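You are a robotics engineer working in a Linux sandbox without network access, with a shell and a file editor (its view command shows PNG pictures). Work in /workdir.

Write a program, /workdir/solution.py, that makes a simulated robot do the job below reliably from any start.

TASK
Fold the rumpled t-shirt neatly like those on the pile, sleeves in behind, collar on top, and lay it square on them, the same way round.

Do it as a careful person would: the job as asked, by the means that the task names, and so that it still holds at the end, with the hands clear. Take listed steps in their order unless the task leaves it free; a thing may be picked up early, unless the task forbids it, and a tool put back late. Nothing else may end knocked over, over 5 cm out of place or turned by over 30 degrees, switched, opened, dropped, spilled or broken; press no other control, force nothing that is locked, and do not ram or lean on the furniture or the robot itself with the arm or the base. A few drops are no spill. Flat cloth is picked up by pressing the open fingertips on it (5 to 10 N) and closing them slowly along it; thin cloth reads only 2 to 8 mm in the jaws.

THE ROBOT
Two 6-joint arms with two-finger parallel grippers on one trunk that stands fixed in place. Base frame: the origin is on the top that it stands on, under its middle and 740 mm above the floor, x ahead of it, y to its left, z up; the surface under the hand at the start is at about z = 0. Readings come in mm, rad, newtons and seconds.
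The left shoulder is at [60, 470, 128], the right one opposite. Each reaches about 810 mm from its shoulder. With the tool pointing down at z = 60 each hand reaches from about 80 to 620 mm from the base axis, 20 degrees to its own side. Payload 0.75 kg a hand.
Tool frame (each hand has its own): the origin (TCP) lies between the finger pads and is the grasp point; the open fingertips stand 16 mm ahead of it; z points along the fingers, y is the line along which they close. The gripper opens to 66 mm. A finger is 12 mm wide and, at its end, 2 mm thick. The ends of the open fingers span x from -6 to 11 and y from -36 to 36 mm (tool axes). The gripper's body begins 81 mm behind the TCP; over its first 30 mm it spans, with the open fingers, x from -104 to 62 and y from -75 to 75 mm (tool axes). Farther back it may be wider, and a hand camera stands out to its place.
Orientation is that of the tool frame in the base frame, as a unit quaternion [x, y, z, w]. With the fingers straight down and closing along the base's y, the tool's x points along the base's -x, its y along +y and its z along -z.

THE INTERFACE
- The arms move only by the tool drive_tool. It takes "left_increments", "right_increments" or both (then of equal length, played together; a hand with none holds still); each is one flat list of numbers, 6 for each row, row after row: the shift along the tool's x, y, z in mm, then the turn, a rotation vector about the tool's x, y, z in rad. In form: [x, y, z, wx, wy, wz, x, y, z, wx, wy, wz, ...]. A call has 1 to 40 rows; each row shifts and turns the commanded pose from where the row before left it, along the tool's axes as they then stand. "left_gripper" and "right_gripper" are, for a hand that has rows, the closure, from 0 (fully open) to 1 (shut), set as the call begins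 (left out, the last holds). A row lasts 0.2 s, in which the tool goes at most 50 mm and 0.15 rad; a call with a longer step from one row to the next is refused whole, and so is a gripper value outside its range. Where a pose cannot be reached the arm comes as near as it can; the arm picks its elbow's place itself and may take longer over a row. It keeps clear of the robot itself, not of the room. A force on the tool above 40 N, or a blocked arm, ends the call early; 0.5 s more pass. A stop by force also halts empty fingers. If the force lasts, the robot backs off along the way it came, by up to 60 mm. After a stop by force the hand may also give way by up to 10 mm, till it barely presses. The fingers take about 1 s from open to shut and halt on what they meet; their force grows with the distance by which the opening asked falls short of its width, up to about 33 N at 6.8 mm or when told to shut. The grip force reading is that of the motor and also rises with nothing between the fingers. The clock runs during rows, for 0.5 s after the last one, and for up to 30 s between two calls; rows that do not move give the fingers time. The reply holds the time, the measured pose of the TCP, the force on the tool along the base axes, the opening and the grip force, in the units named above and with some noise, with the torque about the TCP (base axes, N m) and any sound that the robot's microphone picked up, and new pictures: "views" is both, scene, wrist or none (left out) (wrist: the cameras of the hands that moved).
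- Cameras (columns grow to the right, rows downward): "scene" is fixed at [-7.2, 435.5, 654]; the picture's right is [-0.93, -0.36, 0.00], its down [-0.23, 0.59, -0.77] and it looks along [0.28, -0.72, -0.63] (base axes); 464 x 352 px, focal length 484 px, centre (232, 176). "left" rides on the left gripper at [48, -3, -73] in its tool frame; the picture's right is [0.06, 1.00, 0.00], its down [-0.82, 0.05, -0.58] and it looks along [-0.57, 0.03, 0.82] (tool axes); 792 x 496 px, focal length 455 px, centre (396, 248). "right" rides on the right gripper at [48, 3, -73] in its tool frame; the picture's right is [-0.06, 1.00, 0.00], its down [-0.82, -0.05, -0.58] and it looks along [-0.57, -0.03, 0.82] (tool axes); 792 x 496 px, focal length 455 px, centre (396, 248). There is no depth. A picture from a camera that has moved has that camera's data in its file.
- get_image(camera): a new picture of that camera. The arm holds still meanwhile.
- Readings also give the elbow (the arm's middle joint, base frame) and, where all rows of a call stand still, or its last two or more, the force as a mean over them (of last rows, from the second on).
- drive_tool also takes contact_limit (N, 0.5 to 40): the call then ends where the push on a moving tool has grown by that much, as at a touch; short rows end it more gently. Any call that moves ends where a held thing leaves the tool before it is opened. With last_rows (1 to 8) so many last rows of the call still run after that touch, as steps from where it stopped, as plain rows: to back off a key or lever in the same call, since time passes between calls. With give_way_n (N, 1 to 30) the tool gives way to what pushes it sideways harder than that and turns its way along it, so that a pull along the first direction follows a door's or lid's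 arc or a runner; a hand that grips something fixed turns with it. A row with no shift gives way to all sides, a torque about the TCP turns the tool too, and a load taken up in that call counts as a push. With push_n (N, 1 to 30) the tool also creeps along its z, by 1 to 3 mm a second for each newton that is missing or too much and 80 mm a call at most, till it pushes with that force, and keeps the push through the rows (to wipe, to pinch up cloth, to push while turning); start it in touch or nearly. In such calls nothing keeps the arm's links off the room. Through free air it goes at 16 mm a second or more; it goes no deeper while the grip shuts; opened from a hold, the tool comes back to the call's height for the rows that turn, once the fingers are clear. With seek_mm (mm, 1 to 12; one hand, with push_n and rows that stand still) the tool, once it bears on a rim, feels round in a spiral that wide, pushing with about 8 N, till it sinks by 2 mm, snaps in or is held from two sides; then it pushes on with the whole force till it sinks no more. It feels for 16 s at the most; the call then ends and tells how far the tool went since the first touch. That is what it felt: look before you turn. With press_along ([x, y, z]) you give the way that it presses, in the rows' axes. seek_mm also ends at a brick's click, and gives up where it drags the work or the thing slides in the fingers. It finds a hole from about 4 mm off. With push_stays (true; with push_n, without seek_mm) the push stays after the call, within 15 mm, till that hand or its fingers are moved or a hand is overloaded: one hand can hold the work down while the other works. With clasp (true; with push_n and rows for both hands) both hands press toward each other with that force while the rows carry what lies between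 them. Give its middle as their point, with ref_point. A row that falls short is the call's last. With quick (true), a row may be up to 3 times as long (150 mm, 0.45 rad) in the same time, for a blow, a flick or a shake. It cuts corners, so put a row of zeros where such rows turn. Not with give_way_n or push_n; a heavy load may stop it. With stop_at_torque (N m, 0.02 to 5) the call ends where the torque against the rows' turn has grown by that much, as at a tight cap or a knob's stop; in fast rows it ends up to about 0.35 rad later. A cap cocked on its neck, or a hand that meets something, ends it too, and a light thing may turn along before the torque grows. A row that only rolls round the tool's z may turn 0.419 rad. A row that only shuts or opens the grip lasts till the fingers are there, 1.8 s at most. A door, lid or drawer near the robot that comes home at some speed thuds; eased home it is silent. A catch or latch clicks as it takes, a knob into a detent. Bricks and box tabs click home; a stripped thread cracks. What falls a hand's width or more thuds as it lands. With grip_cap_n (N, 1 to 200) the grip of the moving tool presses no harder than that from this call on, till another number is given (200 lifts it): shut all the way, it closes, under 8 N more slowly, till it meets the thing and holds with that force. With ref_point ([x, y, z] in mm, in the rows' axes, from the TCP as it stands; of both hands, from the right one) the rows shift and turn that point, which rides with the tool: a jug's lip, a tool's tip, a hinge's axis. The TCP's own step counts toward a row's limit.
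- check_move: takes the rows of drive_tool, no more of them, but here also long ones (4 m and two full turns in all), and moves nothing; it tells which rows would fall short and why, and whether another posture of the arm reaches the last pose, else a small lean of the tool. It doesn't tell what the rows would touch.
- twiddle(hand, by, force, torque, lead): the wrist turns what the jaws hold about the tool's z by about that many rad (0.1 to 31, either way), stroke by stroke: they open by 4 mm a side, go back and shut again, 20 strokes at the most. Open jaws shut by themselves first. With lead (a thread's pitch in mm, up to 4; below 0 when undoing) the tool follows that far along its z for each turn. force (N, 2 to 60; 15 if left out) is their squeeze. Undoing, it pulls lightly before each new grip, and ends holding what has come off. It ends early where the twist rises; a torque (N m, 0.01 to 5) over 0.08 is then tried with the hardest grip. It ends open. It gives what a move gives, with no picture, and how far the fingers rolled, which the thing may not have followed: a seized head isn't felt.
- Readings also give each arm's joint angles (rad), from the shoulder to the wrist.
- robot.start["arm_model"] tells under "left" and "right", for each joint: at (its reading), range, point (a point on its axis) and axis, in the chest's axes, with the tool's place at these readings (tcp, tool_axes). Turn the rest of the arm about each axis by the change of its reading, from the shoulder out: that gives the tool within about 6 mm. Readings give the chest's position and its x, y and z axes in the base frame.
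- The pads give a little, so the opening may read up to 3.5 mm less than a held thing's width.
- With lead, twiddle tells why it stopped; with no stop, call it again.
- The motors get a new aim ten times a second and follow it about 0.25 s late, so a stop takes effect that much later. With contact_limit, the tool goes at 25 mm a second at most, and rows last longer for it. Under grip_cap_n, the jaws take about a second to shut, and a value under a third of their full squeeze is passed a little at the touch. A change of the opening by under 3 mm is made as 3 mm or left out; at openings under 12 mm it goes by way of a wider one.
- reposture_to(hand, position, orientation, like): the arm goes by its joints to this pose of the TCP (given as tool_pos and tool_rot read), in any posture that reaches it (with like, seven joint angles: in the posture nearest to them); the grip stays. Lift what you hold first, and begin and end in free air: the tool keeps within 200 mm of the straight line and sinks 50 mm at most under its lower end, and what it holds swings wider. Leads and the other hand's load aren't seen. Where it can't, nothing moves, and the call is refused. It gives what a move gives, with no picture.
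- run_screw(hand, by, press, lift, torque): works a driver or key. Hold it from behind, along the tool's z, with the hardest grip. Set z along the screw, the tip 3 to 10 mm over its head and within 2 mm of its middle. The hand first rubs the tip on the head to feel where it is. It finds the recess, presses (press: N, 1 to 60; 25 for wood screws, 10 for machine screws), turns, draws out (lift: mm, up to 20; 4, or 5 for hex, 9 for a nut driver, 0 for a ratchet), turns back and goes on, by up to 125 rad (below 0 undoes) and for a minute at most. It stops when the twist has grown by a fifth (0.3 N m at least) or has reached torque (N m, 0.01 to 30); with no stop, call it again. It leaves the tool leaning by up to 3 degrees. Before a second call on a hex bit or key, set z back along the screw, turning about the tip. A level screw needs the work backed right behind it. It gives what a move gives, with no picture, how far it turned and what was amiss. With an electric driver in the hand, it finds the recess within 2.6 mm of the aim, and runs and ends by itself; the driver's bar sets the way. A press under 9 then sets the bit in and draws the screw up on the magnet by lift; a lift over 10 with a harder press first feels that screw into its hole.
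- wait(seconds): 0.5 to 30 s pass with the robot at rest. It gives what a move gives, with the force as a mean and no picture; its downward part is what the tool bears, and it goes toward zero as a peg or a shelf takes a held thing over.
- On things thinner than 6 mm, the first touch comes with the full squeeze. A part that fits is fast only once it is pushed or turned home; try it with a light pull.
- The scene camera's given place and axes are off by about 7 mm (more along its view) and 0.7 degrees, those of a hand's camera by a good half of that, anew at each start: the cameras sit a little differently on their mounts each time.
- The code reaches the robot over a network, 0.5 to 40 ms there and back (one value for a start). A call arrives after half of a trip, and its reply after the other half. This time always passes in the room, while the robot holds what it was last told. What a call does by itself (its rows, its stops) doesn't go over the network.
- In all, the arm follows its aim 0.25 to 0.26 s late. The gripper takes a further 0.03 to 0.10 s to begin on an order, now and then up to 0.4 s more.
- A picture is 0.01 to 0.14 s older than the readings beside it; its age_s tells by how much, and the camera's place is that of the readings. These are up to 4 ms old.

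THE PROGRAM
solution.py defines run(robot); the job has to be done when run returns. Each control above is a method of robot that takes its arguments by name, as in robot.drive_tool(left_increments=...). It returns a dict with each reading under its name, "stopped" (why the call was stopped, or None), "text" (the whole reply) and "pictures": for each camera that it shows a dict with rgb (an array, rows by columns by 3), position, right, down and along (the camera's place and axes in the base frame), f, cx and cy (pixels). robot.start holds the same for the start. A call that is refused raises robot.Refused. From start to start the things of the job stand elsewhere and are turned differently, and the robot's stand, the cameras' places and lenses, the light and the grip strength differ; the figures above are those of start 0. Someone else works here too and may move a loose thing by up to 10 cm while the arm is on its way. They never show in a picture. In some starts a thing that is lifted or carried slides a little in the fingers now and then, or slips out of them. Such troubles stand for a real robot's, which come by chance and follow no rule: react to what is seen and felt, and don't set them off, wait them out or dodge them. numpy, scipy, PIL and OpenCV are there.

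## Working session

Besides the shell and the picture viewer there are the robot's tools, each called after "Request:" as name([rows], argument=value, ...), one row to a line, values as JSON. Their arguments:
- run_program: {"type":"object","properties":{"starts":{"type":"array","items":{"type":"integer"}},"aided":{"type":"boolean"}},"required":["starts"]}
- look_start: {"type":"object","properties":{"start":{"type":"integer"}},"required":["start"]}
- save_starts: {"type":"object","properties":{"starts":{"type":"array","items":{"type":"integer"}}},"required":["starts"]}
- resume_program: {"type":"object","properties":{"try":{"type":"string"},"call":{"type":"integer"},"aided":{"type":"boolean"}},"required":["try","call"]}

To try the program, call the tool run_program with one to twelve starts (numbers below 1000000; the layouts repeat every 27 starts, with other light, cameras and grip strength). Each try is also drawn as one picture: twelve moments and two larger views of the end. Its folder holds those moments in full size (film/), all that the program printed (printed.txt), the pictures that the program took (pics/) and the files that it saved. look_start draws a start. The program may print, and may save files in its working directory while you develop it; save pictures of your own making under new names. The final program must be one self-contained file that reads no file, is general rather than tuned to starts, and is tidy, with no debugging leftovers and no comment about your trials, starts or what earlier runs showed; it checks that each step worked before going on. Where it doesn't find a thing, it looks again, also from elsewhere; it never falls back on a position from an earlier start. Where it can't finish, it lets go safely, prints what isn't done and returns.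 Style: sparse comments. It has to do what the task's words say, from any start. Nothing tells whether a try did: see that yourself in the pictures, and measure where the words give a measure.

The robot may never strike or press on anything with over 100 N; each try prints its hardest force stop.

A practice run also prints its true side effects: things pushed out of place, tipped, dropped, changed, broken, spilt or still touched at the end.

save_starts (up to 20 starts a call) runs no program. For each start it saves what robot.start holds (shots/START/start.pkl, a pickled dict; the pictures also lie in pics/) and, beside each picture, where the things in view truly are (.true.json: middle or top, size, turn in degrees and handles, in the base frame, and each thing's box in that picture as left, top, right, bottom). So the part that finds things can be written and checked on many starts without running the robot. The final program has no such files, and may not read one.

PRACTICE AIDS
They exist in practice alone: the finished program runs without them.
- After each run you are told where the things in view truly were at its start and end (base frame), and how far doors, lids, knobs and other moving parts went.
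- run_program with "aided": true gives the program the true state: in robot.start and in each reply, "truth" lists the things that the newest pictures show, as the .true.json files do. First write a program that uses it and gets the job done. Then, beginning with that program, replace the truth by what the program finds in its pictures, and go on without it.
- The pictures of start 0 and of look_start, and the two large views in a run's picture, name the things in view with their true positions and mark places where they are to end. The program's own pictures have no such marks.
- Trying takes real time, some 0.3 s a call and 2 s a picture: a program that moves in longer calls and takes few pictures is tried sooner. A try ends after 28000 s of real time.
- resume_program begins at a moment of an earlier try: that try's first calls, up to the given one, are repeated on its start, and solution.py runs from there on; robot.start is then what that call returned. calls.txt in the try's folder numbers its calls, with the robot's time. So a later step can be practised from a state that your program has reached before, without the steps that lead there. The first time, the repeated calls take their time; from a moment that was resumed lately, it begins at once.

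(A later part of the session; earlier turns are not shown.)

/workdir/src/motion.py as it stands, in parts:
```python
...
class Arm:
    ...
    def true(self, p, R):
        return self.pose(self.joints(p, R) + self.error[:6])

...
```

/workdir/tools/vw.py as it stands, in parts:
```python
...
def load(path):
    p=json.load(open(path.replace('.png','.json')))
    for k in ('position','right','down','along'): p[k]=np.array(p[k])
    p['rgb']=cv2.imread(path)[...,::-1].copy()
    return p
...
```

```bash
cd /workdir && cat tools/lg.sh tools/sheet2.py tools/pp.py tools/tl2.py tools/dry.py; ls runs | tail -30; nproc
```

```text
#!/bin/bash
# lg.sh RUN starts... : the log without plain moves
r=$1; shift
for s in "$@"; do echo "== $s"; grep -v -e '\]   #' -e 'truth' -e '^  ' -e '^$' -e '\] steps' -e '\] first' -e '\] layout' -e 'Traceback' /workdir/runs/${r}_start$s/log.txt | sed -e 's/; the commanded pose is now the measured one//' -e 's/(the readings are from after the stop)//' | cut -c1-${W:-190}; done
"""sheet2.py RUN pattern[,pattern] starts|all [x0 x1 y0 y1 scale ncols]: cropped plan dumps"""
import sys,re; sys.path.insert(0,'/workdir/tools')
from vw import *
runs=sorted(glob.glob(f'/workdir/runs/{sys.argv[1]}_*'),key=lambda r:int(r.split('start')[-1]))
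if sys.argv[3]!='all': runs=[r for r in runs if r.split('start')[-1] in sys.argv[3].split(',')]
x0,x1,y0,y1,sc,n=[float(v) for v in sys.argv[4:10]] if len(sys.argv)>4 else (70,640,-80,490,1.1,6)
ims=[]
for r in runs:
  for pat in sys.argv[2].split(','):
    sl=slice(None)
    if '@' in pat: pat,s=pat.split('@'); sl=slice(*[int(x) if x else None for x in s.split(':')])
    for f in sorted(glob.glob(f'{r}/d*{pat}*.png'))[sl]:
        im=cv2.imread(f); k=im.shape[0]/345
        im=im[int((648-x1)/2*k):int((648-x0)/2*k),int((658-y1)/2*k):int((658-y0)/2*k)]
        ims.append(lab(cv2.resize(im,None,fx=sc/k,fy=sc/k,interpolation=cv2.INTER_CUBIC if sc>k else cv2.INTER_AREA),r.split('start')[-1]+' '+os.path.basename(f)[1:-4]))
cv2.imwrite('/workdir/view/a.png',tile(ims,int(n))); print(len(ims))
"""pp.py out scale ncols files...: tile pictures"""
import sys; sys.path.insert(0,'/workdir/tools')
from vw import *
sc=float(sys.argv[1]); n=int(sys.argv[2]); ims=[]
for f in sys.argv[3:]:
    crop=None
    if '@' in f: f,c=f.split('@'); crop=[int(v) for v in c.split(',')]
    im=cv2.imread(f)
    if crop: im=im[crop[1]:crop[3],crop[0]:crop[2]]
    ims.append(lab(cv2.resize(im,None,fx=sc,fy=sc,interpolation=cv2.INTER_CUBIC if sc>1 else cv2.INTER_AREA),f.split('start')[-1].replace('/pics/',' ')[:-4]))
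h=max(i.shape[0] for i in ims); w=max(i.shape[1] for i in ims)
ims=[cv2.copyMakeBorder(i,0,h-i.shape[0],0,w-i.shape[1],cv2.BORDER_CONSTANT) for i in ims]
cv2.imwrite('/workdir/view/b.png',tile(ims,n))
"""true corners relative to the neck, in the frame of the strip/packet/pile, at the strip, packet and pile log lines"""
import sys,re,numpy as np
for s in sys.argv[2:]:
    last=None; print('==',s)
    for l in open(f'/workdir/runs/{sys.argv[1]}_start{s}/log.txt'):
        if 'truth' in l: last=l
        m=re.match(r'\[\d+\] (strip|packet) (\S+) (\S+) (\S+)',l); k=re.match(r'\[\d+\] (pile) \[(.*?)\] (\S+) (\S+) (\S+)',l)
        if not(m or k): continue
        yaw=float(m[4] if m else k[3]); own=np.array(eval(re.search(r'truth (\[\[.*?\]\])',last)[1])); neck=np.array(eval(re.search(r'neck (\[.*?\])',last)[1]))
        cs=np.array(eval(re.search(r"'corners': (\[\[.*?\]\])",last)[1])); R=np.array([[np.cos(yaw),-np.sin(yaw)],[np.sin(yaw),np.cos(yaw)]])
        f=lambda P:' '.join('(%d,%d,%d)'%(*((p[:2]-neck[:2])@R),p[2]) for p in P)
        extra='neck in pile (%d,%d)'%tuple((neck[:2]-np.array(k[2].split(),float))@R) if k else ''
        print((m or k)[1],m and '%.0fx%.0f'%(float(m[2]),float(m[3])) or '','own',f(own),'| outline',f(cs),'top',re.search(r'top (\S+)',last)[1],extra)
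"""dry.py [layouts]: kinematic run on canned masks for the piles of the given layouts"""
import sys,os,json,glob,time,pickle; sys.path.insert(0,'/workdir/tools'); os.chdir('/tmp')
import numpy as np, cv2
from fake import Fake
ns={}; exec(open('/workdir/solution.py').read(),ns)
Slab=ns['Slab']; poly=lambda p: ns['filled'](np.array(p,float)); M=lambda n: cv2.imread(f'/workdir/runs/011_start7/{n}.png',0)>0
flat=[(340+x,y) for x,y in ns['PATTERNS'][0]]
J=ns['Job']; ns['dump']=lambda *a,**k:None; ns['Logged'].CAP=1e3
verbose='-v' in sys.argv
ns['log']=lambda *a: print(*[round(float(x),2) if isinstance(x,float) else x for x in a]) if verbose or a[0] in('ENDED','no side hold') else last.append(a)
st=pickle.load(open('/workdir/runs/022_start7/state.pkl','rb'))
for V in [int(v) for v in sys.argv[1:] if v!='-v'] or range(23):
    last=[]; wall=(600,586,644)[V%3]
    t=json.load(open(sorted(glob.glob(f'/workdir/shots/{V}/pics/*scene.true.json'))[0])); t=t['things']
    p=max([x for x in t if 'folded' in x['name']],key=lambda x:x['centre'][2]); yaw=np.radians([v for k,v in p.items() if 'turn' in k or 'yaw' in k][0]+90)
    rough=[(x+(10 if y>300 else 0)*(1 if V%2 else -1),y-(30 if y>300 else 0)) for x,y in flat]; one=[(wall-290+x,y) for x,y in ns['PATTERNS'][1]]
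    laid=poly([(460,535),(420,330),(330,60),(290,100),(300,300)]); x0=wall-300
    masks=[M('m00_heap'),laid,M('m02_diag'),poly(rough),poly(one),poly([(x0+max(x,-88),y) for x,y in ns['PATTERNS'][0]]),poly([(x0+np.clip(x,-90,90),y) for x,y in ns['PATTERNS'][0]]),'strip','packet']
    def shirt(s,z=4):
        m=masks.pop(0); s.print=1 if len(masks) in (4,5) else None
        if isinstance(m,str):
            q=s.strip_place(); q.width=176; m=poly(q.corners() if m=='strip' else Slab(q.place(-130),q.yaw,218,195).corners())
        s.mask=m; return m
    def survey(s):
        s.wall=s.left.wall=s.right.wall=wall; s.note_pile(Slab(p['centre'][:2],yaw,229,189,42))
        for arm in s.arms:
            arm.view=ns['View'](f.start['pictures'][arm.name],arm); arm.fingers=np.unpackbits(st['arms'][arm.name][1]).reshape(496,792)>0
            arm.blind=ns['grown'](np.pad(arm.fingers[1:-1,1:-1],1,constant_values=True),12)
    J.survey=survey; J.shirt=shirt
    ns['_chosen'].clear(); f=Fake(ns,V); t0=time.time(); ns['run'](f)
    print(V,np.round(p['centre'][:2]),round(yaw,2),'bad',f.bad,'t',round(f.t),'gap',round(f.mingap),'cpu',round(time.time()-t0,1),[(round(a[1]),round(a[3])) for a in last if a[0]=='lay from'],[round(a[1],2) for a in last if a[0]=='look'][2:])
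019_start6
019_start7
019_start8
019_start9
020_start0
021_start1
022_start0
022_start1
022_start10
022_start11
022_start2
022_start3
022_start4
022_start5
022_start6
022_start7
022_start8
022_start9
023_start12
023_start13
023_start14
023_start15
023_start16
023_start17
023_start18
023_start19
023_start20
023_start21
023_start22
023_start23
2
```

View /workdir/start0/pics/000_scene.png

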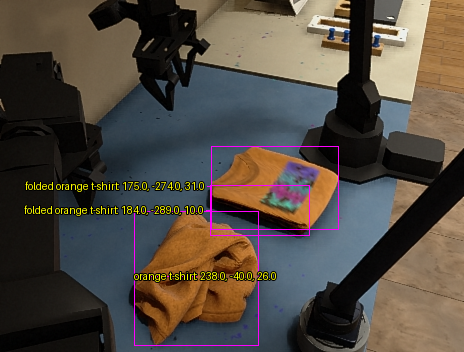

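```bash
cd /workdir && python3 tools/tl2.py 023 12 13 14 16 21 17 23; W=260 tools/lg.sh 023 12 | tail -32; grep truth runs/023_start12/log.txt | tail -1; python3 tools/sheet2.py 023 line,half,strip,turned,packet 12,13,14,16,21 70 640 -120 490 1.2 5
```

```text
== 12
strip 424x176 own (-430,-39,24) (-411,37,16) (-92,-37,13) (-103,79,24) | outline (13,-52,2) (-1,89,7) (-418,101,8) (-429,-74,10) top 31.0 
strip 419x174 own (-421,-41,22) (-399,30,20) (-83,-42,12) (-100,72,23) | outline (2,-74,12) (3,83,6) (-403,99,4) (-421,-79,12) top 26.0 
packet 210x203 own (-6,33,12) (-23,-35,13) (-94,-42,16) (-150,21,5) | outline (-203,83,13) (-203,-90,24) (-7,-98,38) (-1,75,20) top 49.0 
pile  own (0,37,48) (-31,-49,50) (-93,-67,70) (-133,0,46) | outline (-190,69,55) (-192,-104,56) (-4,-115,64) (1,77,70) top 90.0 neck in pile (98,17)
== 13
strip 422x178 own (-420,-48,36) (-402,34,15) (-86,-47,7) (-101,-37,31) | outline (-8,88,5) (-415,76,2) (-418,-71,8) (0,-80,2) top 41.0 
strip 417x182 own (-415,-39,33) (-401,31,17) (-82,-55,8) (-100,-42,31) | outline (-1,-82,13) (-8,80,12) (-410,76,20) (-418,-89,2) top 37.0 
packet 210x203 own (-15,40,22) (-21,-38,9) (-99,-73,17) (-137,66,15) | outline (-205,82,21) (-198,-101,6) (-10,-95,36) (-6,78,15) top 61.0 
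pile  own (-19,42,55) (-13,-51,50) (-88,-98,57) (-123,69,51) | outline (-196,79,53) (-182,-116,47) (3,-101,63) (-16,82,57) top 96.0 neck in pile (85,2)
== 14
strip 427x182 own (-430,-47,23) (-412,34,10) (-69,-51,10) (-120,37,37) | outline (-6,95,11) (-420,88,11) (-430,-77,10) (-7,-80,6) top 37.0 
strip 424x187 own (-429,-58,16) (-395,35,19) (-60,-53,8) (-112,40,29) | outline (-9,-84,10) (-3,95,5) (-402,100,4) (-426,-90,10) top 33.0 
packet 213x204 own (-4,66,12) (-29,-33,10) (-78,-63,9) (-147,64,8) | outline (-203,93,19) (-204,-91,25) (-9,-96,35) (-7,98,8) top 50.0 
pile  own (-3,77,54) (-23,-41,50) (-69,-73,60) (-144,58,50) | outline (-200,78,58) (-186,-111,49) (8,-95,62) (-9,104,52) top 91.0 neck in pile (93,-8)
== 16
strip 423x174 own (-430,-53,24) (-414,30,15) (-71,-40,14) (-118,34,48) | outline (14,-53,2) (-7,95,9) (-417,90,5) (-427,-74,2) top 48.0 
strip 417x181 own (-427,-71,19) (-397,42,25) (-63,-41,13) (-116,33,44) | outline (5,-69,5) (0,91,10) (-403,99,2) (-421,-96,6) top 44.0 
packet 212x199 own (0,68,18) (-19,-47,14) (-88,-53,8) (-169,48,9) | outline (-197,85,18) (-203,-98,7) (-2,-93,32) (-3,95,2) top 50.0 
pile  own (1,71,48) (-12,-55,51) (-77,-62,52) (-156,65,50) | outline (-4,92,44) (-186,91,56) (-197,-96,47) (-15,-120,44) top 92.0 neck in pile (88,6)
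== 21
strip 418x177 own (-425,-47,24) (-411,28,18) (-81,-43,16) (-109,63,30) | outline (-3,-73,9) (-7,87,15) (-417,83,9) (-423,-67,14) top 34.0 
strip 422x175 own (-420,-44,17) (-409,27,18) (-76,-48,16) (-107,62,26) | outline (0,-76,6) (-3,85,8) (-416,84,8) (-417,-78,23) top 26.0 
packet 219x212 own (-24,27,14) (-25,-38,10) (-70,-76,9) (-111,25,9) | outline (-213,67,21) (-201,-120,11) (-9,-108,20) (-21,69,39) top 51.0 
pile  own (-25,53,48) (-28,-39,54) (-68,-80,55) (-110,47,50) | outline (-22,106,63) (-207,73,55) (-193,-114,45) (-10,-123,53) top 88.0 neck in pile (98,0)
== 17
strip 418x178 own (-418,-63,18) (-407,42,14) (-77,-39,14) (-99,25,36) | outline (9,-53,17) (-5,95,16) (-420,85,11) (-413,-84,12) top 36.0 
strip 420x182 own (-415,-60,23) (-407,42,14) (-69,-42,13) (-91,25,28) | outline (11,-52,20) (-8,95,7) (-416,84,12) (-414,-83,2) top 34.0 
packet 217x234 own (-12,54,15) (-27,-44,12) (-78,-58,13) (-69,74,21) | outline (-192,100,17) (-211,-86,17) (-15,-99,16) (-21,118,25) top 53.0 
pile  own (-10,62,12) (-33,-57,11) (-84,-77,16) (-83,70,24) | outline (-38,119,6) (-195,72,13) (-197,-113,21) (-8,-97,19) top 66.0 neck in pile (275,286)
== 23
strip 425x181 own (-428,-64,8) (-405,47,15) (-71,-46,14) (-113,50,27) | outline (10,-53,12) (-1,97,11) (-416,96,10) (-426,-72,14) top 37.0 
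strip 422x182 own (-429,-73,5) (-401,46,17) (-66,-50,13) (-115,44,25) | outline (-9,-68,11) (-1,93,7) (-410,93,10) (-426,-82,11) top 36.0 
packet 209x221 own (2,86,2) (-25,-47,15) (-70,-77,13) (-116,75,20) | outline (-188,101,18) (-202,-94,16) (-3,-92,20) (1,95,6) top 58.0 
pile  own (63,-118,27) (-27,46,27) (-78,62,37) (-6,-50,13) | outline (-99,78,37) (-183,-11,45) (59,-127,20) (4,97,24) top 63.0 neck in pile (210,372)
== 12
[15] shirt 0.27 51.78 420.67 263.77 -0.18 73.79 27.88 False True False
[37] span 450.39
[54] look 3.06 [257. 307. 589.] [241. -14. 576.] ['RRBLL', 'BBBRR', 'BBBBL', 'RBBBL', 'RBBBB']
[58] shirt 0.65 3.42 369.28 170.71 -2.3 73.16 163.12 False False True
[58] lay flat (221, 142) 292.57 -0.93 1.0
[81] look 3.06 [257. 307. 589.] [241. -14. 576.] ['RRBLL', 'BBBRR', 'BBBBL', 'RBBBL', 'RBBBB']
[86] shirt 0.88 2.36 385.53 254.53 1.63 66.66 38.82 True True True
[86] lay flat (120, 133) 358 -0.06 -1
[109] look 3.06 [257. 307. 589.] [241. -14. 576.] ['RRBLL', 'BBBRR', 'BBBBL', 'RBBBL', 'RBBBB']
[113] shirt 1.04 1.54 430.92 304.22 1.61 13.36 11.36 True True False
[113] line 374.03
[113] lay flat (np.float64(99.04545454545455), np.float64(87.04545454545455)) 376 0.0 -1
[137] look 3.06 [257. 307. 589.] [241. -14. 576.] ['RRBLL', 'BBBRR', 'BBBBL', 'RBBBL', 'RBBBB']
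[141] flap left 148.19 crooked 2.8
[141] flap right 52.63 crooked 2.8
[160] look 3.18 [285. 182. 590.] [191. -28. 577.] ['BBBBB', 'BBBBR', 'BBBBB', 'BBBBB', 'BBBBR']
[164] rows [183, 183, 182, 181, 181, 177, 175, 173, 172, 170, 168, 167, 166, 165]
[164] strip 423.65 175.67 1.63 [331.4681967  215.34952979]
[186] look 3.01 [193. 110. 590.] [239. -76. 582.] ['RRRBB', 'RBBBB', 'BBBBB', 'BBBBB', 'BBLL ']
[191] rows [182, 183, 182, 181, 179, 177, 173, 171, 170, 169, 168, 167, 166, 166]
[191] strip 418.82 174.06 2.81 [335.60689915 103.3158723 ]
[212] look 3.21 [315. 128. 587.] [287. -86. 579.] ['BBBBB', 'BBBBB', 'BBBBB', 'BBBBB', 'BBBBR']
[214] rows [190, 191, 191, 194, 195, 197, 199, 202, 204, 206, 207, 207, 206, 203]
[214] VARY slant 0.1
[214] VARY inset 12
[214] packet 210.31 202.52 -0.33 along 50.16 outer 100.89 -100.29 lower 84.43 -95.71
[214] lay from -81.16 to 50.16
[238] look 3.16 [202.  45. 585.] [ 126. -230.  584.] ['BBBRR', 'BBBRB', 'BBBBB', 'BBBBB', 'RBBBB']
[243] pile [ 207.24346837 -275.98170168] -0.19 217.4 180.09 37.0
[245]     truth [[315, -240, 48], [267, -320, 50], [202, -326, 70], [176, -252, 46]] neck [307.0, -277.0, 46.0] open 0.29 top 90.0 {'corners': [[133.0, -173.0, 55.0], [98.0, -343.0, 56.0], [281.0, -390.0, 64.0], [323.0, -201.0, 70.0]]}
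25
```

View /workdir/view/a.png

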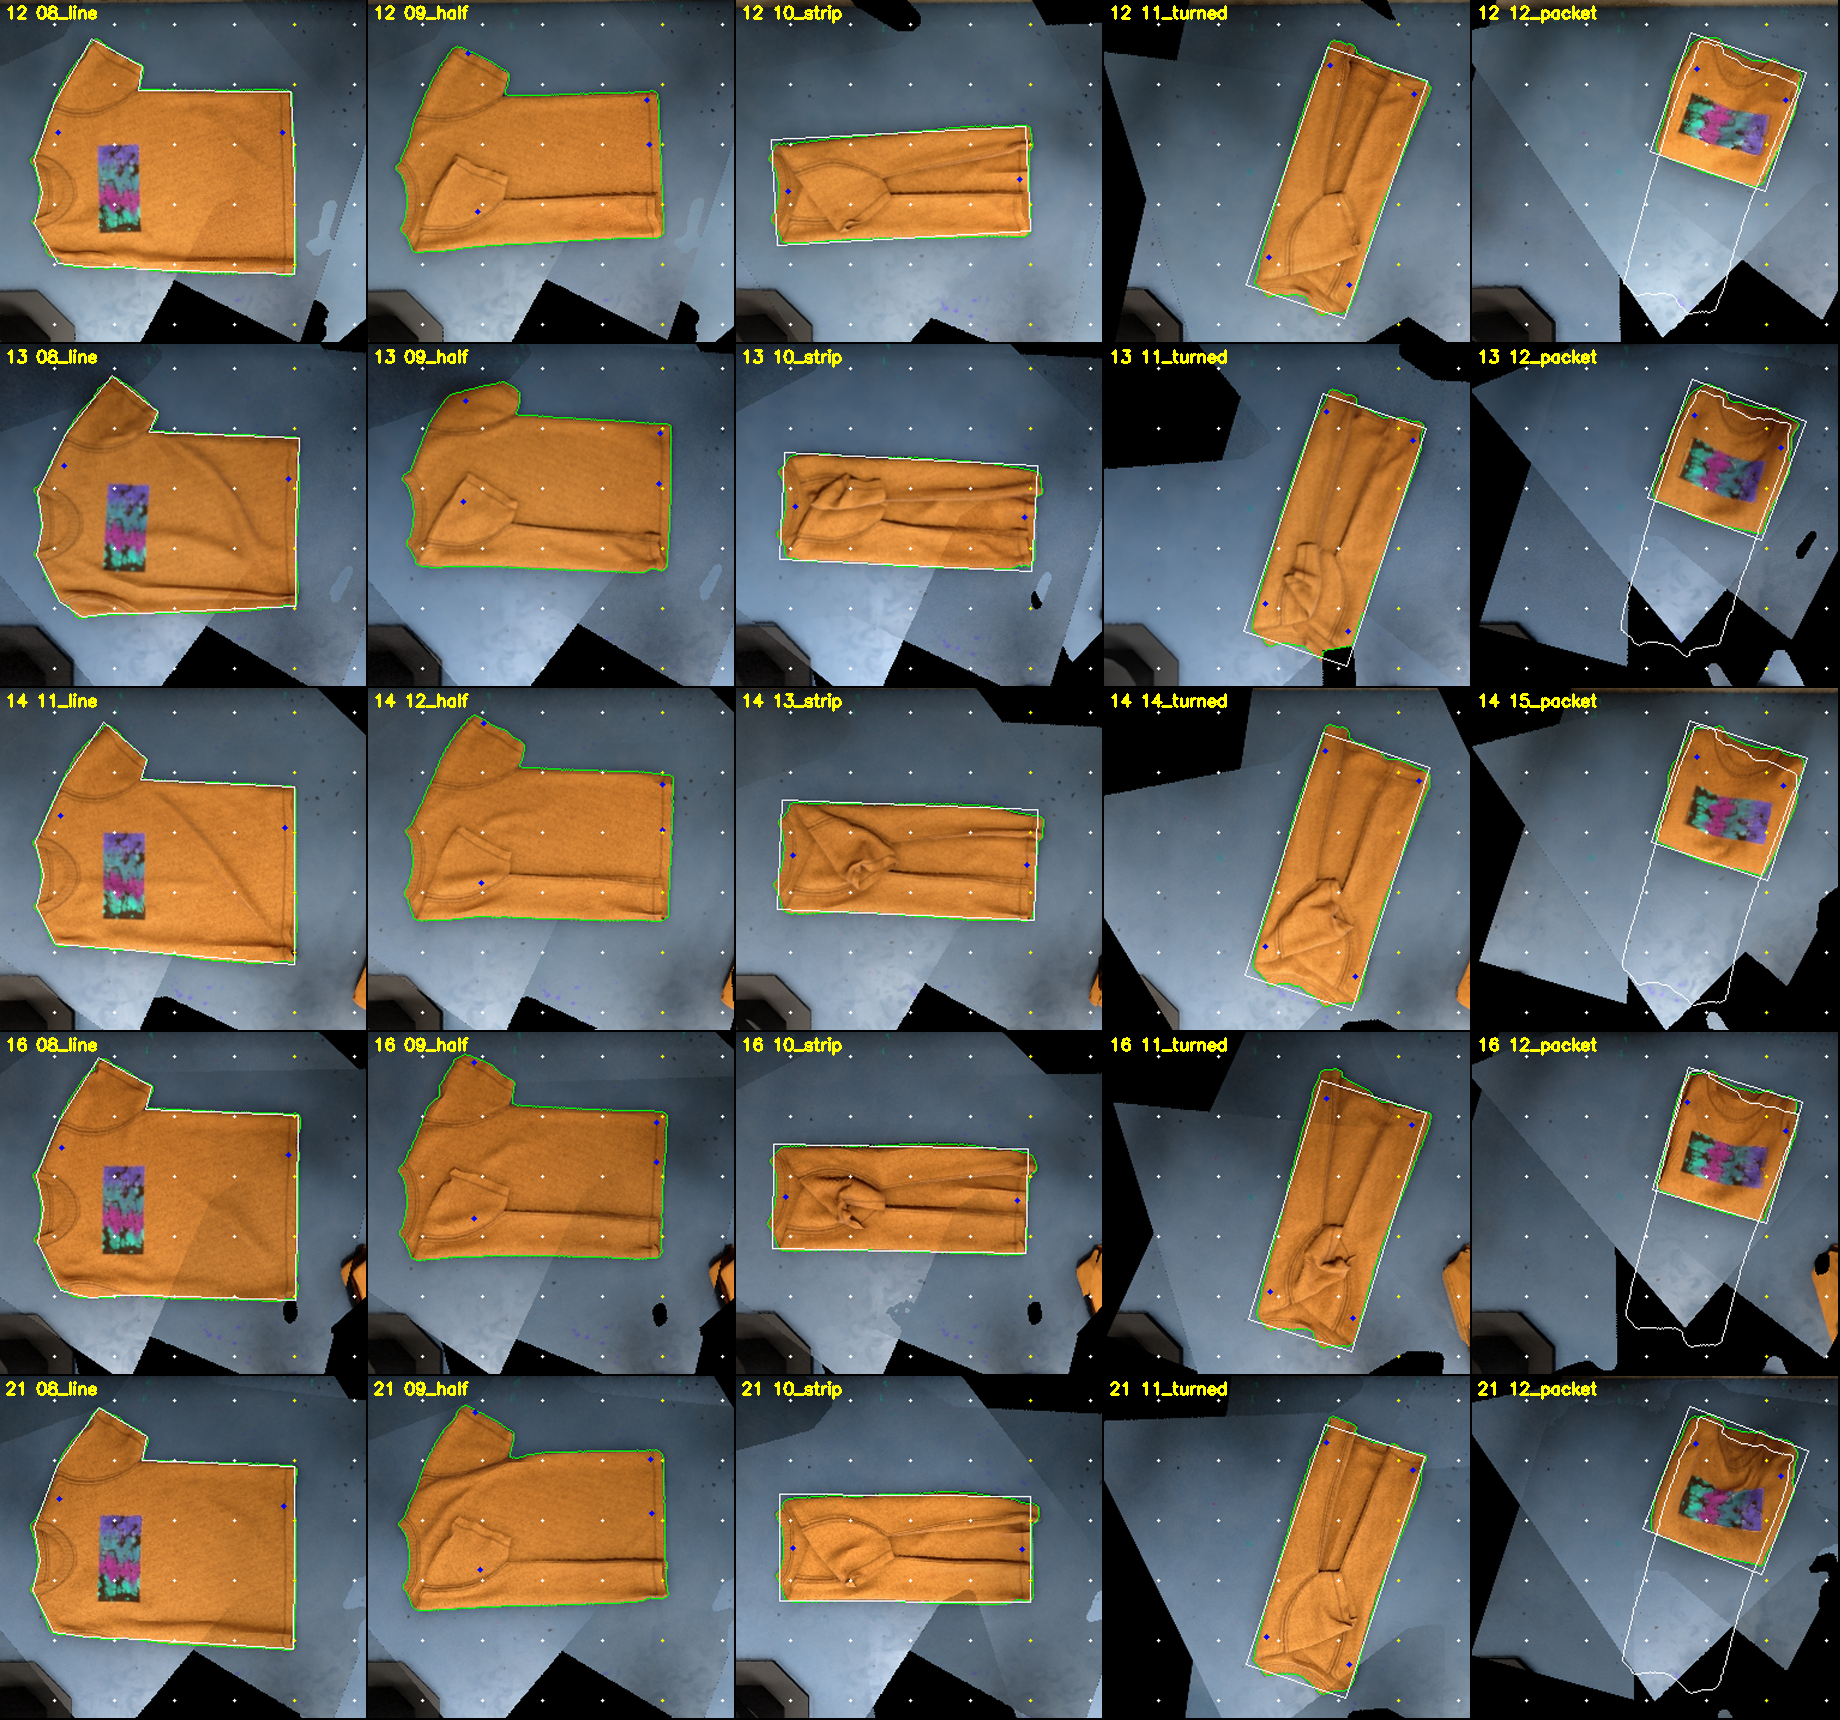

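```bash
cd /workdir && python3 tools/sheet2.py 023 done 12,13,14,16,21 20 420 -460 -60 2.0 5; ls runs/023_start12 runs/023_start12/film runs/023_start12/pics | head -120; cat shots/0/pics/*scene.true.json | head -80
```

```text
5
runs/023_start12:
calls.txt
d00_look.png
d01_tip.png
d02_laid.png
d03_look.png
d04_side.png
d05_look.png
d06_shoulder.png
d07_look.png
d08_line.png
d09_half.png
d10_strip.png
d11_turned.png
d12_packet.png
d13_done.png
film
film.png
log.txt
m00_look.png
m01_tip.png
m02_laid.png
m03_look.png
m05_look.png
m07_look.png
m08_line.png
m09_half.png
m10_strip.png
m11_turned.png
m12_packet.png
pics
printed.txt
solution.py
state.pkl

runs/023_start12/film:
00_0s.png
01_21s.png
02_40s.png
03_58s.png
04_78s.png
05_99s.png
06_120s.png
07_141s.png
08_170s.png
09_202s.png
10_229s.png
11_245s.png

runs/023_start12/pics:
000_left.json
000_left.png
000_right.json
000_right.png
000_scene.json
000_scene.png
002_left.json
002_left.png
002_right.json
002_right.png
003_left.json
003_left.png
003_right.json
003_right.png
005_left.json
005_left.png
005_right.json
005_right.png
007_left.json
007_left.png
007_right.json
007_right.png
009_left.json
009_left.png
009_right.json
009_right.png
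020_right.json
020_right.png
032_left.json
032_left.png
032_right.json
032_right.png
045_left.json
045_left.png
045_right.json
045_right.png
058_left.json
058_left.png
058_right.json
058_right.png
071_left.json
071_left.png
071_right.json
071_right.png
083_left.json
083_left.png
083_right.json
083_right.png
096_left.json
096_left.png
096_right.json
096_right.png
105_scene.json
105_scene.png
109_left.json
109_left.png
109_right.json
109_right.png
117_left.json
117_left.png
117_right.json
117_right.png
117_scene.json
117_scene.png
118_scene.json
118_scene.png
119_scene.json
119_scene.png
122_left.json
122_left.png
{"time_s": 0.0, "things": [{"name": "orange t-shirt", "centre": [238.0, -40.0, 26.0], "corners": [[140.0, 25.0, 5.0], [155.0, -98.0, 31.0], [308.0, -156.0, 8.0], [301.0, 55.0, 8.0]], "top_z": 73.0, "own_corners": [[253.0, -52.0, 1.0], [236.0, 13.0, 1.0], [225.0, 54.0, 5.0], [280.0, -130.0, 1.0]], "lies_open": 0.24, "neck": [269.0, 70.0, 1.0], "box": [134, 211, 258, 345]}, {"name": "folded orange t-shirt", "centre": [175.0, -274.0, 31.0], "size": [189.0, 229.0, 21.0], "yaw": -97.0, "tilt": 0, "foot_top_z": [21.0, 42.0], "box": [211, 146, 338, 229]}, {"name": "folded orange t-shirt", "centre": [184.0, -289.0, 10.0], "size": [189.0, 229.0, 21.0], "yaw": -100.0, "tilt": 0, "foot_top_z": [-2.0, 22.0], "box": [210, 185, 309, 235]}]}
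```

View /workdir/view/a.png

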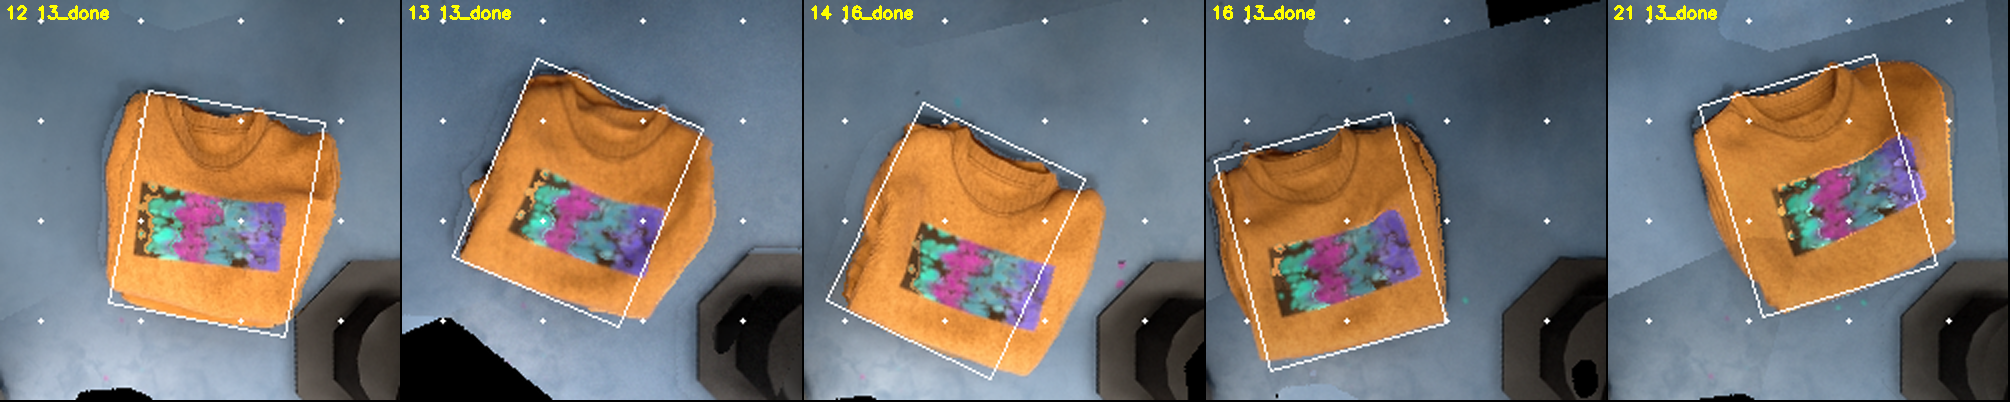

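```bash
cd /workdir && grep -v truth runs/023_start17/log.txt | tail -32 | cut -c1-330; ls runs/023_start17/pics | tail -22 | grep png; ls runs/023_start14/pics | tail -22 | grep png; python3 - <<'E'
import json,glob
for V in range(27):
    f=sorted(glob.glob(f'/workdir/shots/{V}/pics/*scene.true.json'))
    if not f: continue
    t=json.load(open(f[0]))['things']
    ps=[x for x in t if 'folded' in x['name']]; s=[x for x in t if 'folded' not in x['name']]
    print(V,[(x['centre'],x['yaw']+90,x['size']) for x in ps],[ (x['name'],x['centre']) for x in s])
E
```

```text
[189]   #75 n19 L[211, 230, 112] w42.0 Fz4.5 R[156, 84, 103] w42.0 Fz3.3  
[190]   #76 n3 L[212, 234, 36] w42.0 Fz4.6 R[155, 79, 27] w42.0 Fz3.4  
[192]   #77 n5 L[212, 231, 22] w42.5 Fz29.5 R[155, 81, 15] w43.0 Fz13.4  
[193]   #78 n2 L[212, 232, 22] w41.8 Fz5.3 R[155, 81, 15] w42.9 Fz13.0  
[195]   #79 n2 L[213, 228, 20] w3.6 Fz14.7 R[153, 88, 13] w3.5 Fz12.2  
[199]   #80 n15 L[400, 183, 175] w3.3 Fz-2.7 R[329, 15, 161] w3.4 Fz-2.1  
[201]   #81 n11 L[532, 142, 51] w3.3 Fz1.2 R[467, -32, 49] w3.3 Fz3.4  
[202]   #82 n1 L[533, 143, 51] w32.3 Fz1.5 R[469, -31, 50] w32.3 Fz3.3  
[204]   #83 n3 L[540, 175, 129] w32.3 Fz-4.0 R[461, -62, 127] w32.3 Fz-4.4  
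[204] look 3.22 [280. 143. 595.] [340.   2. 490.] ['BBBBB', 'BBBBB', 'BBBBB', 'BBBBB', 'BLBBB']
[206]   #84 n9 L[282, 155, 507] w66.0 Fz-6.7 R[351, 31, 410] w66.0 Fz0.3  
[206] rows [197, 206, 215, 217, 222, 227, 231, 235, 237, 240, 240, 239, 238, 233]
[206] VARY slant 0.22
[206] VARY inset 12
[206] packet 217.04 234.43 -0.21 along 53.52 outer 116.42 -115.93 lower 79.45 -102.87
[206] lay from -84.52 to 53.52
[206] steps [517.89, 124.55, 8.0, -3.35, -0.04, -0.22, 485.57, -30.44, 8.0, -0.21, 0.04, 0.22] [111.51, -163.41, 162.0, -2.89, -0.35, -0.73, 151.88, -322.69, 162.0, 0.25, -0.17, 0.68] [230.78, -133.18, 69.0, -2.89, 0.17, -0.68, 271.15, -292.46, 69.0, 0.25, -0.17, 0.68]
[212]   #85 n23 L[519, 141, 128] w50.0 Fz-3.6 R[485, -19, 118] w50.0 Fz-3.5  
[214]   #86 n3 L[523, 139, 46] w50.0 Fz3.3 R[484, -16, 40] w50.0 Fz4.2  
[215]   #87 n5 L[522, 134, 30] w50.0 Fz7.2 R[487, -11, 23] w50.0 Fz6.3  
[216]   #88 n2 L[523, 133, 29] w49.9 Fz9.7 R[488, -10, 23] w50.0 Fz8.7  
[218]   #89 n2 L[522, 126, 26] w4.6 Fz12.5 R[491, -3, 18] w5.0 Fz10.3  
[220]   #90 n5 L[493, 135, 93] w4.5 Fz-1.8 R[450, -20, 76] w4.8 Fz-2.2  
[224]   #91 n19 L[130, -149, 239] w4.5 Fz-3.9 R[146, -340, 225] w4.8 Fz1.7  
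[226] !!#92 n11 L[188, -137, 137] w4.4 Fz-1.6 R[213, -319, 128] w4.7 Fz-2.3 stopped in row 9 (left hand): the force on the tool passed its limit at 40 N (the readings are from after the stop); the commanded pose is now the measured one 
[229]   #93 n10 L[327, 194, 64] w4.3 Fz-1.8 R[353, 56, 53] w4.5 Fz-0.8  
[230]   #94 n1 L[331, 201, 63] w28.3 Fz-0.9 R[363, 48, 49] w27.5 Fz3.2  
[232]   #95 n3 L[329, 207, 170] w28.3 Fz-3.9 R[360, 46, 139] w27.5 Fz-4.0  
[232] look 3.19 [202.  59. 593.] [ 143. -175.  593.] ['BBBBL', 'BBBBR', 'BBBBR', 'BBBBB', 'BBBBB']
[237] !!#96 n23 L[223, 56, 507] w66.0 Fz-14.5 R[156, -163, 498] w65.5 Fz-4.5  {'right hand o': "row 21 (row 21: the arm would meet the robot's body; short by 20.0 mm and 0.105 rad)"}
[237] pile [ 196.20683018 -214.62043832] 0.25 218.0 180.0 37.0
[238]   #97 n6 L[384, 435, 398] w66.0 Fz6.8 R[401, -437, 404] w65.5 Fz6.6  
098_right.png
106_scene.png
110_left.png
110_right.png
117_left.png
117_right.png
117_scene.png
118_scene.png
119_scene.png
123_left.png
123_right.png
116_right.png
123_scene.png
127_left.png
127_right.png
135_left.png
135_right.png
135_scene.png
136_scene.png
137_scene.png
140_left.png
140_right.png
0 [([175.0, -274.0, 31.0], -7.0, [189.0, 229.0, 21.0]), ([184.0, -289.0, 10.0], -10.0, [189.0, 229.0, 21.0])] [('orange t-shirt', [238.0, -40.0, 26.0])]
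1 [([188.0, -196.0, 31.0], 15.0, [189.0, 229.0, 21.0]), ([202.0, -195.0, 10.0], 12.0, [189.0, 229.0, 21.0])] [('orange t-shirt', [255.0, 135.0, 26.0])]
2 [([249.0, -203.0, 31.0], 23.0, [189.0, 229.0, 21.0]), ([262.0, -207.0, 10.0], 21.0, [189.0, 229.0, 21.0])] [('orange t-shirt', [234.0, 22.0, 26.0])]
3 [([217.0, -230.0, 31.0], -21.0, [189.0, 229.0, 21.0]), ([223.0, -238.0, 10.0], -24.0, [189.0, 229.0, 21.0])] [('orange t-shirt', [169.0, 112.0, 26.0])]
4 [([215.0, -231.0, 31.0], 21.0, [189.0, 229.0, 21.0]), ([228.0, -233.0, 10.0], 18.0, [189.0, 229.0, 21.0])] [('orange t-shirt', [295.0, 59.0, 26.0])]
5 [([281.0, -337.0, 31.0], 2.0, [189.0, 229.0, 21.0]), ([292.0, -344.0, 10.0], -1.0, [189.0, 229.0, 21.0])] [('orange t-shirt', [170.0, -52.0, 26.0])]
6 [([234.0, -166.0, 31.0], 29.0, [189.0, 229.0, 21.0]), ([246.0, -171.0, 10.0], 27.0, [189.0, 229.0, 21.0])] [('orange t-shirt', [178.0, 59.0, 26.0])]
7 [([122.0, -178.0, 31.0], 7.0, [189.0, 229.0, 21.0]), ([135.0, -180.0, 10.0], 5.0, [189.0, 229.0, 21.0])] [('orange t-shirt', [254.0, 144.0, 26.0])]
8 [([308.0, -294.0, 31.0], -29.0, [189.0, 229.0, 21.0]), ([312.0, -301.0, 10.0], -31.0, [189.0, 229.0, 21.0])] [('orange t-shirt', [265.0, 38.0, 26.0])]
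9 [([144.0, -256.0, 31.0], -3.0, [189.0, 229.0, 21.0])] [('orange t-shirt', [248.0, -20.0, 26.0])]
10 [([270.0, -272.0, 31.0], 19.0, [189.0, 229.0, 21.0]), ([283.0, -273.0, 10.0], 16.0, [189.0, 229.0, 21.0])] [('orange t-shirt', [263.0, 116.0, 26.0])]
11 [([295.0, -307.0, 31.0], 9.0, [189.0, 229.0, 21.0])] [('orange t-shirt', [241.0, -20.0, 26.0])]
12 [([210.0, -279.0, 31.0], -11.0, [189.0, 229.0, 21.0]), ([219.0, -293.0, 10.0], -13.0, [189.0, 229.0, 21.0])] [('orange t-shirt', [173.0, 64.0, 26.0])]
13 [([227.0, -234.0, 31.0], -24.0, [189.0, 229.0, 21.0]), ([232.0, -240.0, 10.0], -27.0, [189.0, 229.0, 21.0])] [('orange t-shirt', [242.0, 137.0, 26.0])]
14 [([186.0, -212.0, 31.0], -25.0, [189.0, 229.0, 21.0]), ([191.0, -218.0, 10.0], -28.0, [189.0, 229.0, 21.0])] [('orange t-shirt', [265.0, 102.0, 26.0])]
15 [([213.0, -181.0, 31.0], 21.0, [189.0, 229.0, 21.0]), ([226.0, -183.0, 10.0], 19.0, [189.0, 229.0, 21.0])] [('orange t-shirt', [272.0, 152.0, 26.0])]
16 [([177.0, -183.0, 31.0], 15.0, [189.0, 229.0, 21.0]), ([190.0, -182.0, 10.0], 12.0, [189.0, 229.0, 21.0])] [('orange t-shirt', [235.0, 86.0, 26.0])]
17 [([201.0, -214.0, 31.0], 15.0, [189.0, 229.0, 21.0]), ([214.0, -213.0, 10.0], 12.0, [189.0, 229.0, 21.0])] [('orange t-shirt', [171.0, 25.0, 26.0])]
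18 [([246.0, -284.0, 31.0], -18.0, [189.0, 229.0, 21.0]), ([253.0, -293.0, 10.0], -21.0, [189.0, 229.0, 21.0])] [('orange t-shirt', [247.0, 96.0, 26.0])]
19 [([256.0, -220.0, 31.0], 1.0, [189.0, 229.0, 21.0]), ([267.0, -228.0, 10.0], -2.0, [189.0, 229.0, 21.0])] [('orange t-shirt', [171.0, 176.0, 26.0])]
20 [([254.0, -276.0, 31.0], 22.0, [189.0, 229.0, 21.0]), ([267.0, -279.0, 10.0], 19.0, [189.0, 229.0, 21.0])] [('orange t-shirt', [256.0, -68.0, 26.0])]
21 [([236.0, -271.0, 31.0], 16.0, [189.0, 229.0, 21.0]), ([249.0, -270.0, 10.0], 14.0, [189.0, 229.0, 21.0])] [('orange t-shirt', [192.0, 121.0, 26.0])]
22 [([234.0, -202.0, 31.0], -7.0, [189.0, 229.0, 21.0]), ([243.0, -217.0, 10.0], -10.0, [189.0, 229.0, 21.0])] [('orange t-shirt', [118.0, 150.0, 26.0])]
23 [] [('orange t-shirt', [264.0, 38.0, 26.0])]
24 [] [('orange t-shirt', [246.0, 64.0, 26.0])]
25 [([175.0, -212.0, 31.0], 20.0, [189.0, 229.0, 21.0]), ([188.0, -214.0, 10.0], 18.0, [189.0, 229.0, 21.0])] [('orange t-shirt', [170.0, 86.0, 26.0])]
26 [([228.0, -272.0, 31.0], -18.0, [189.0, 229.0, 21.0]), ([234.0, -281.0, 10.0], -20.0, [189.0, 229.0, 21.0])] [('orange t-shirt', [264.0, -38.0, 26.0])]
```

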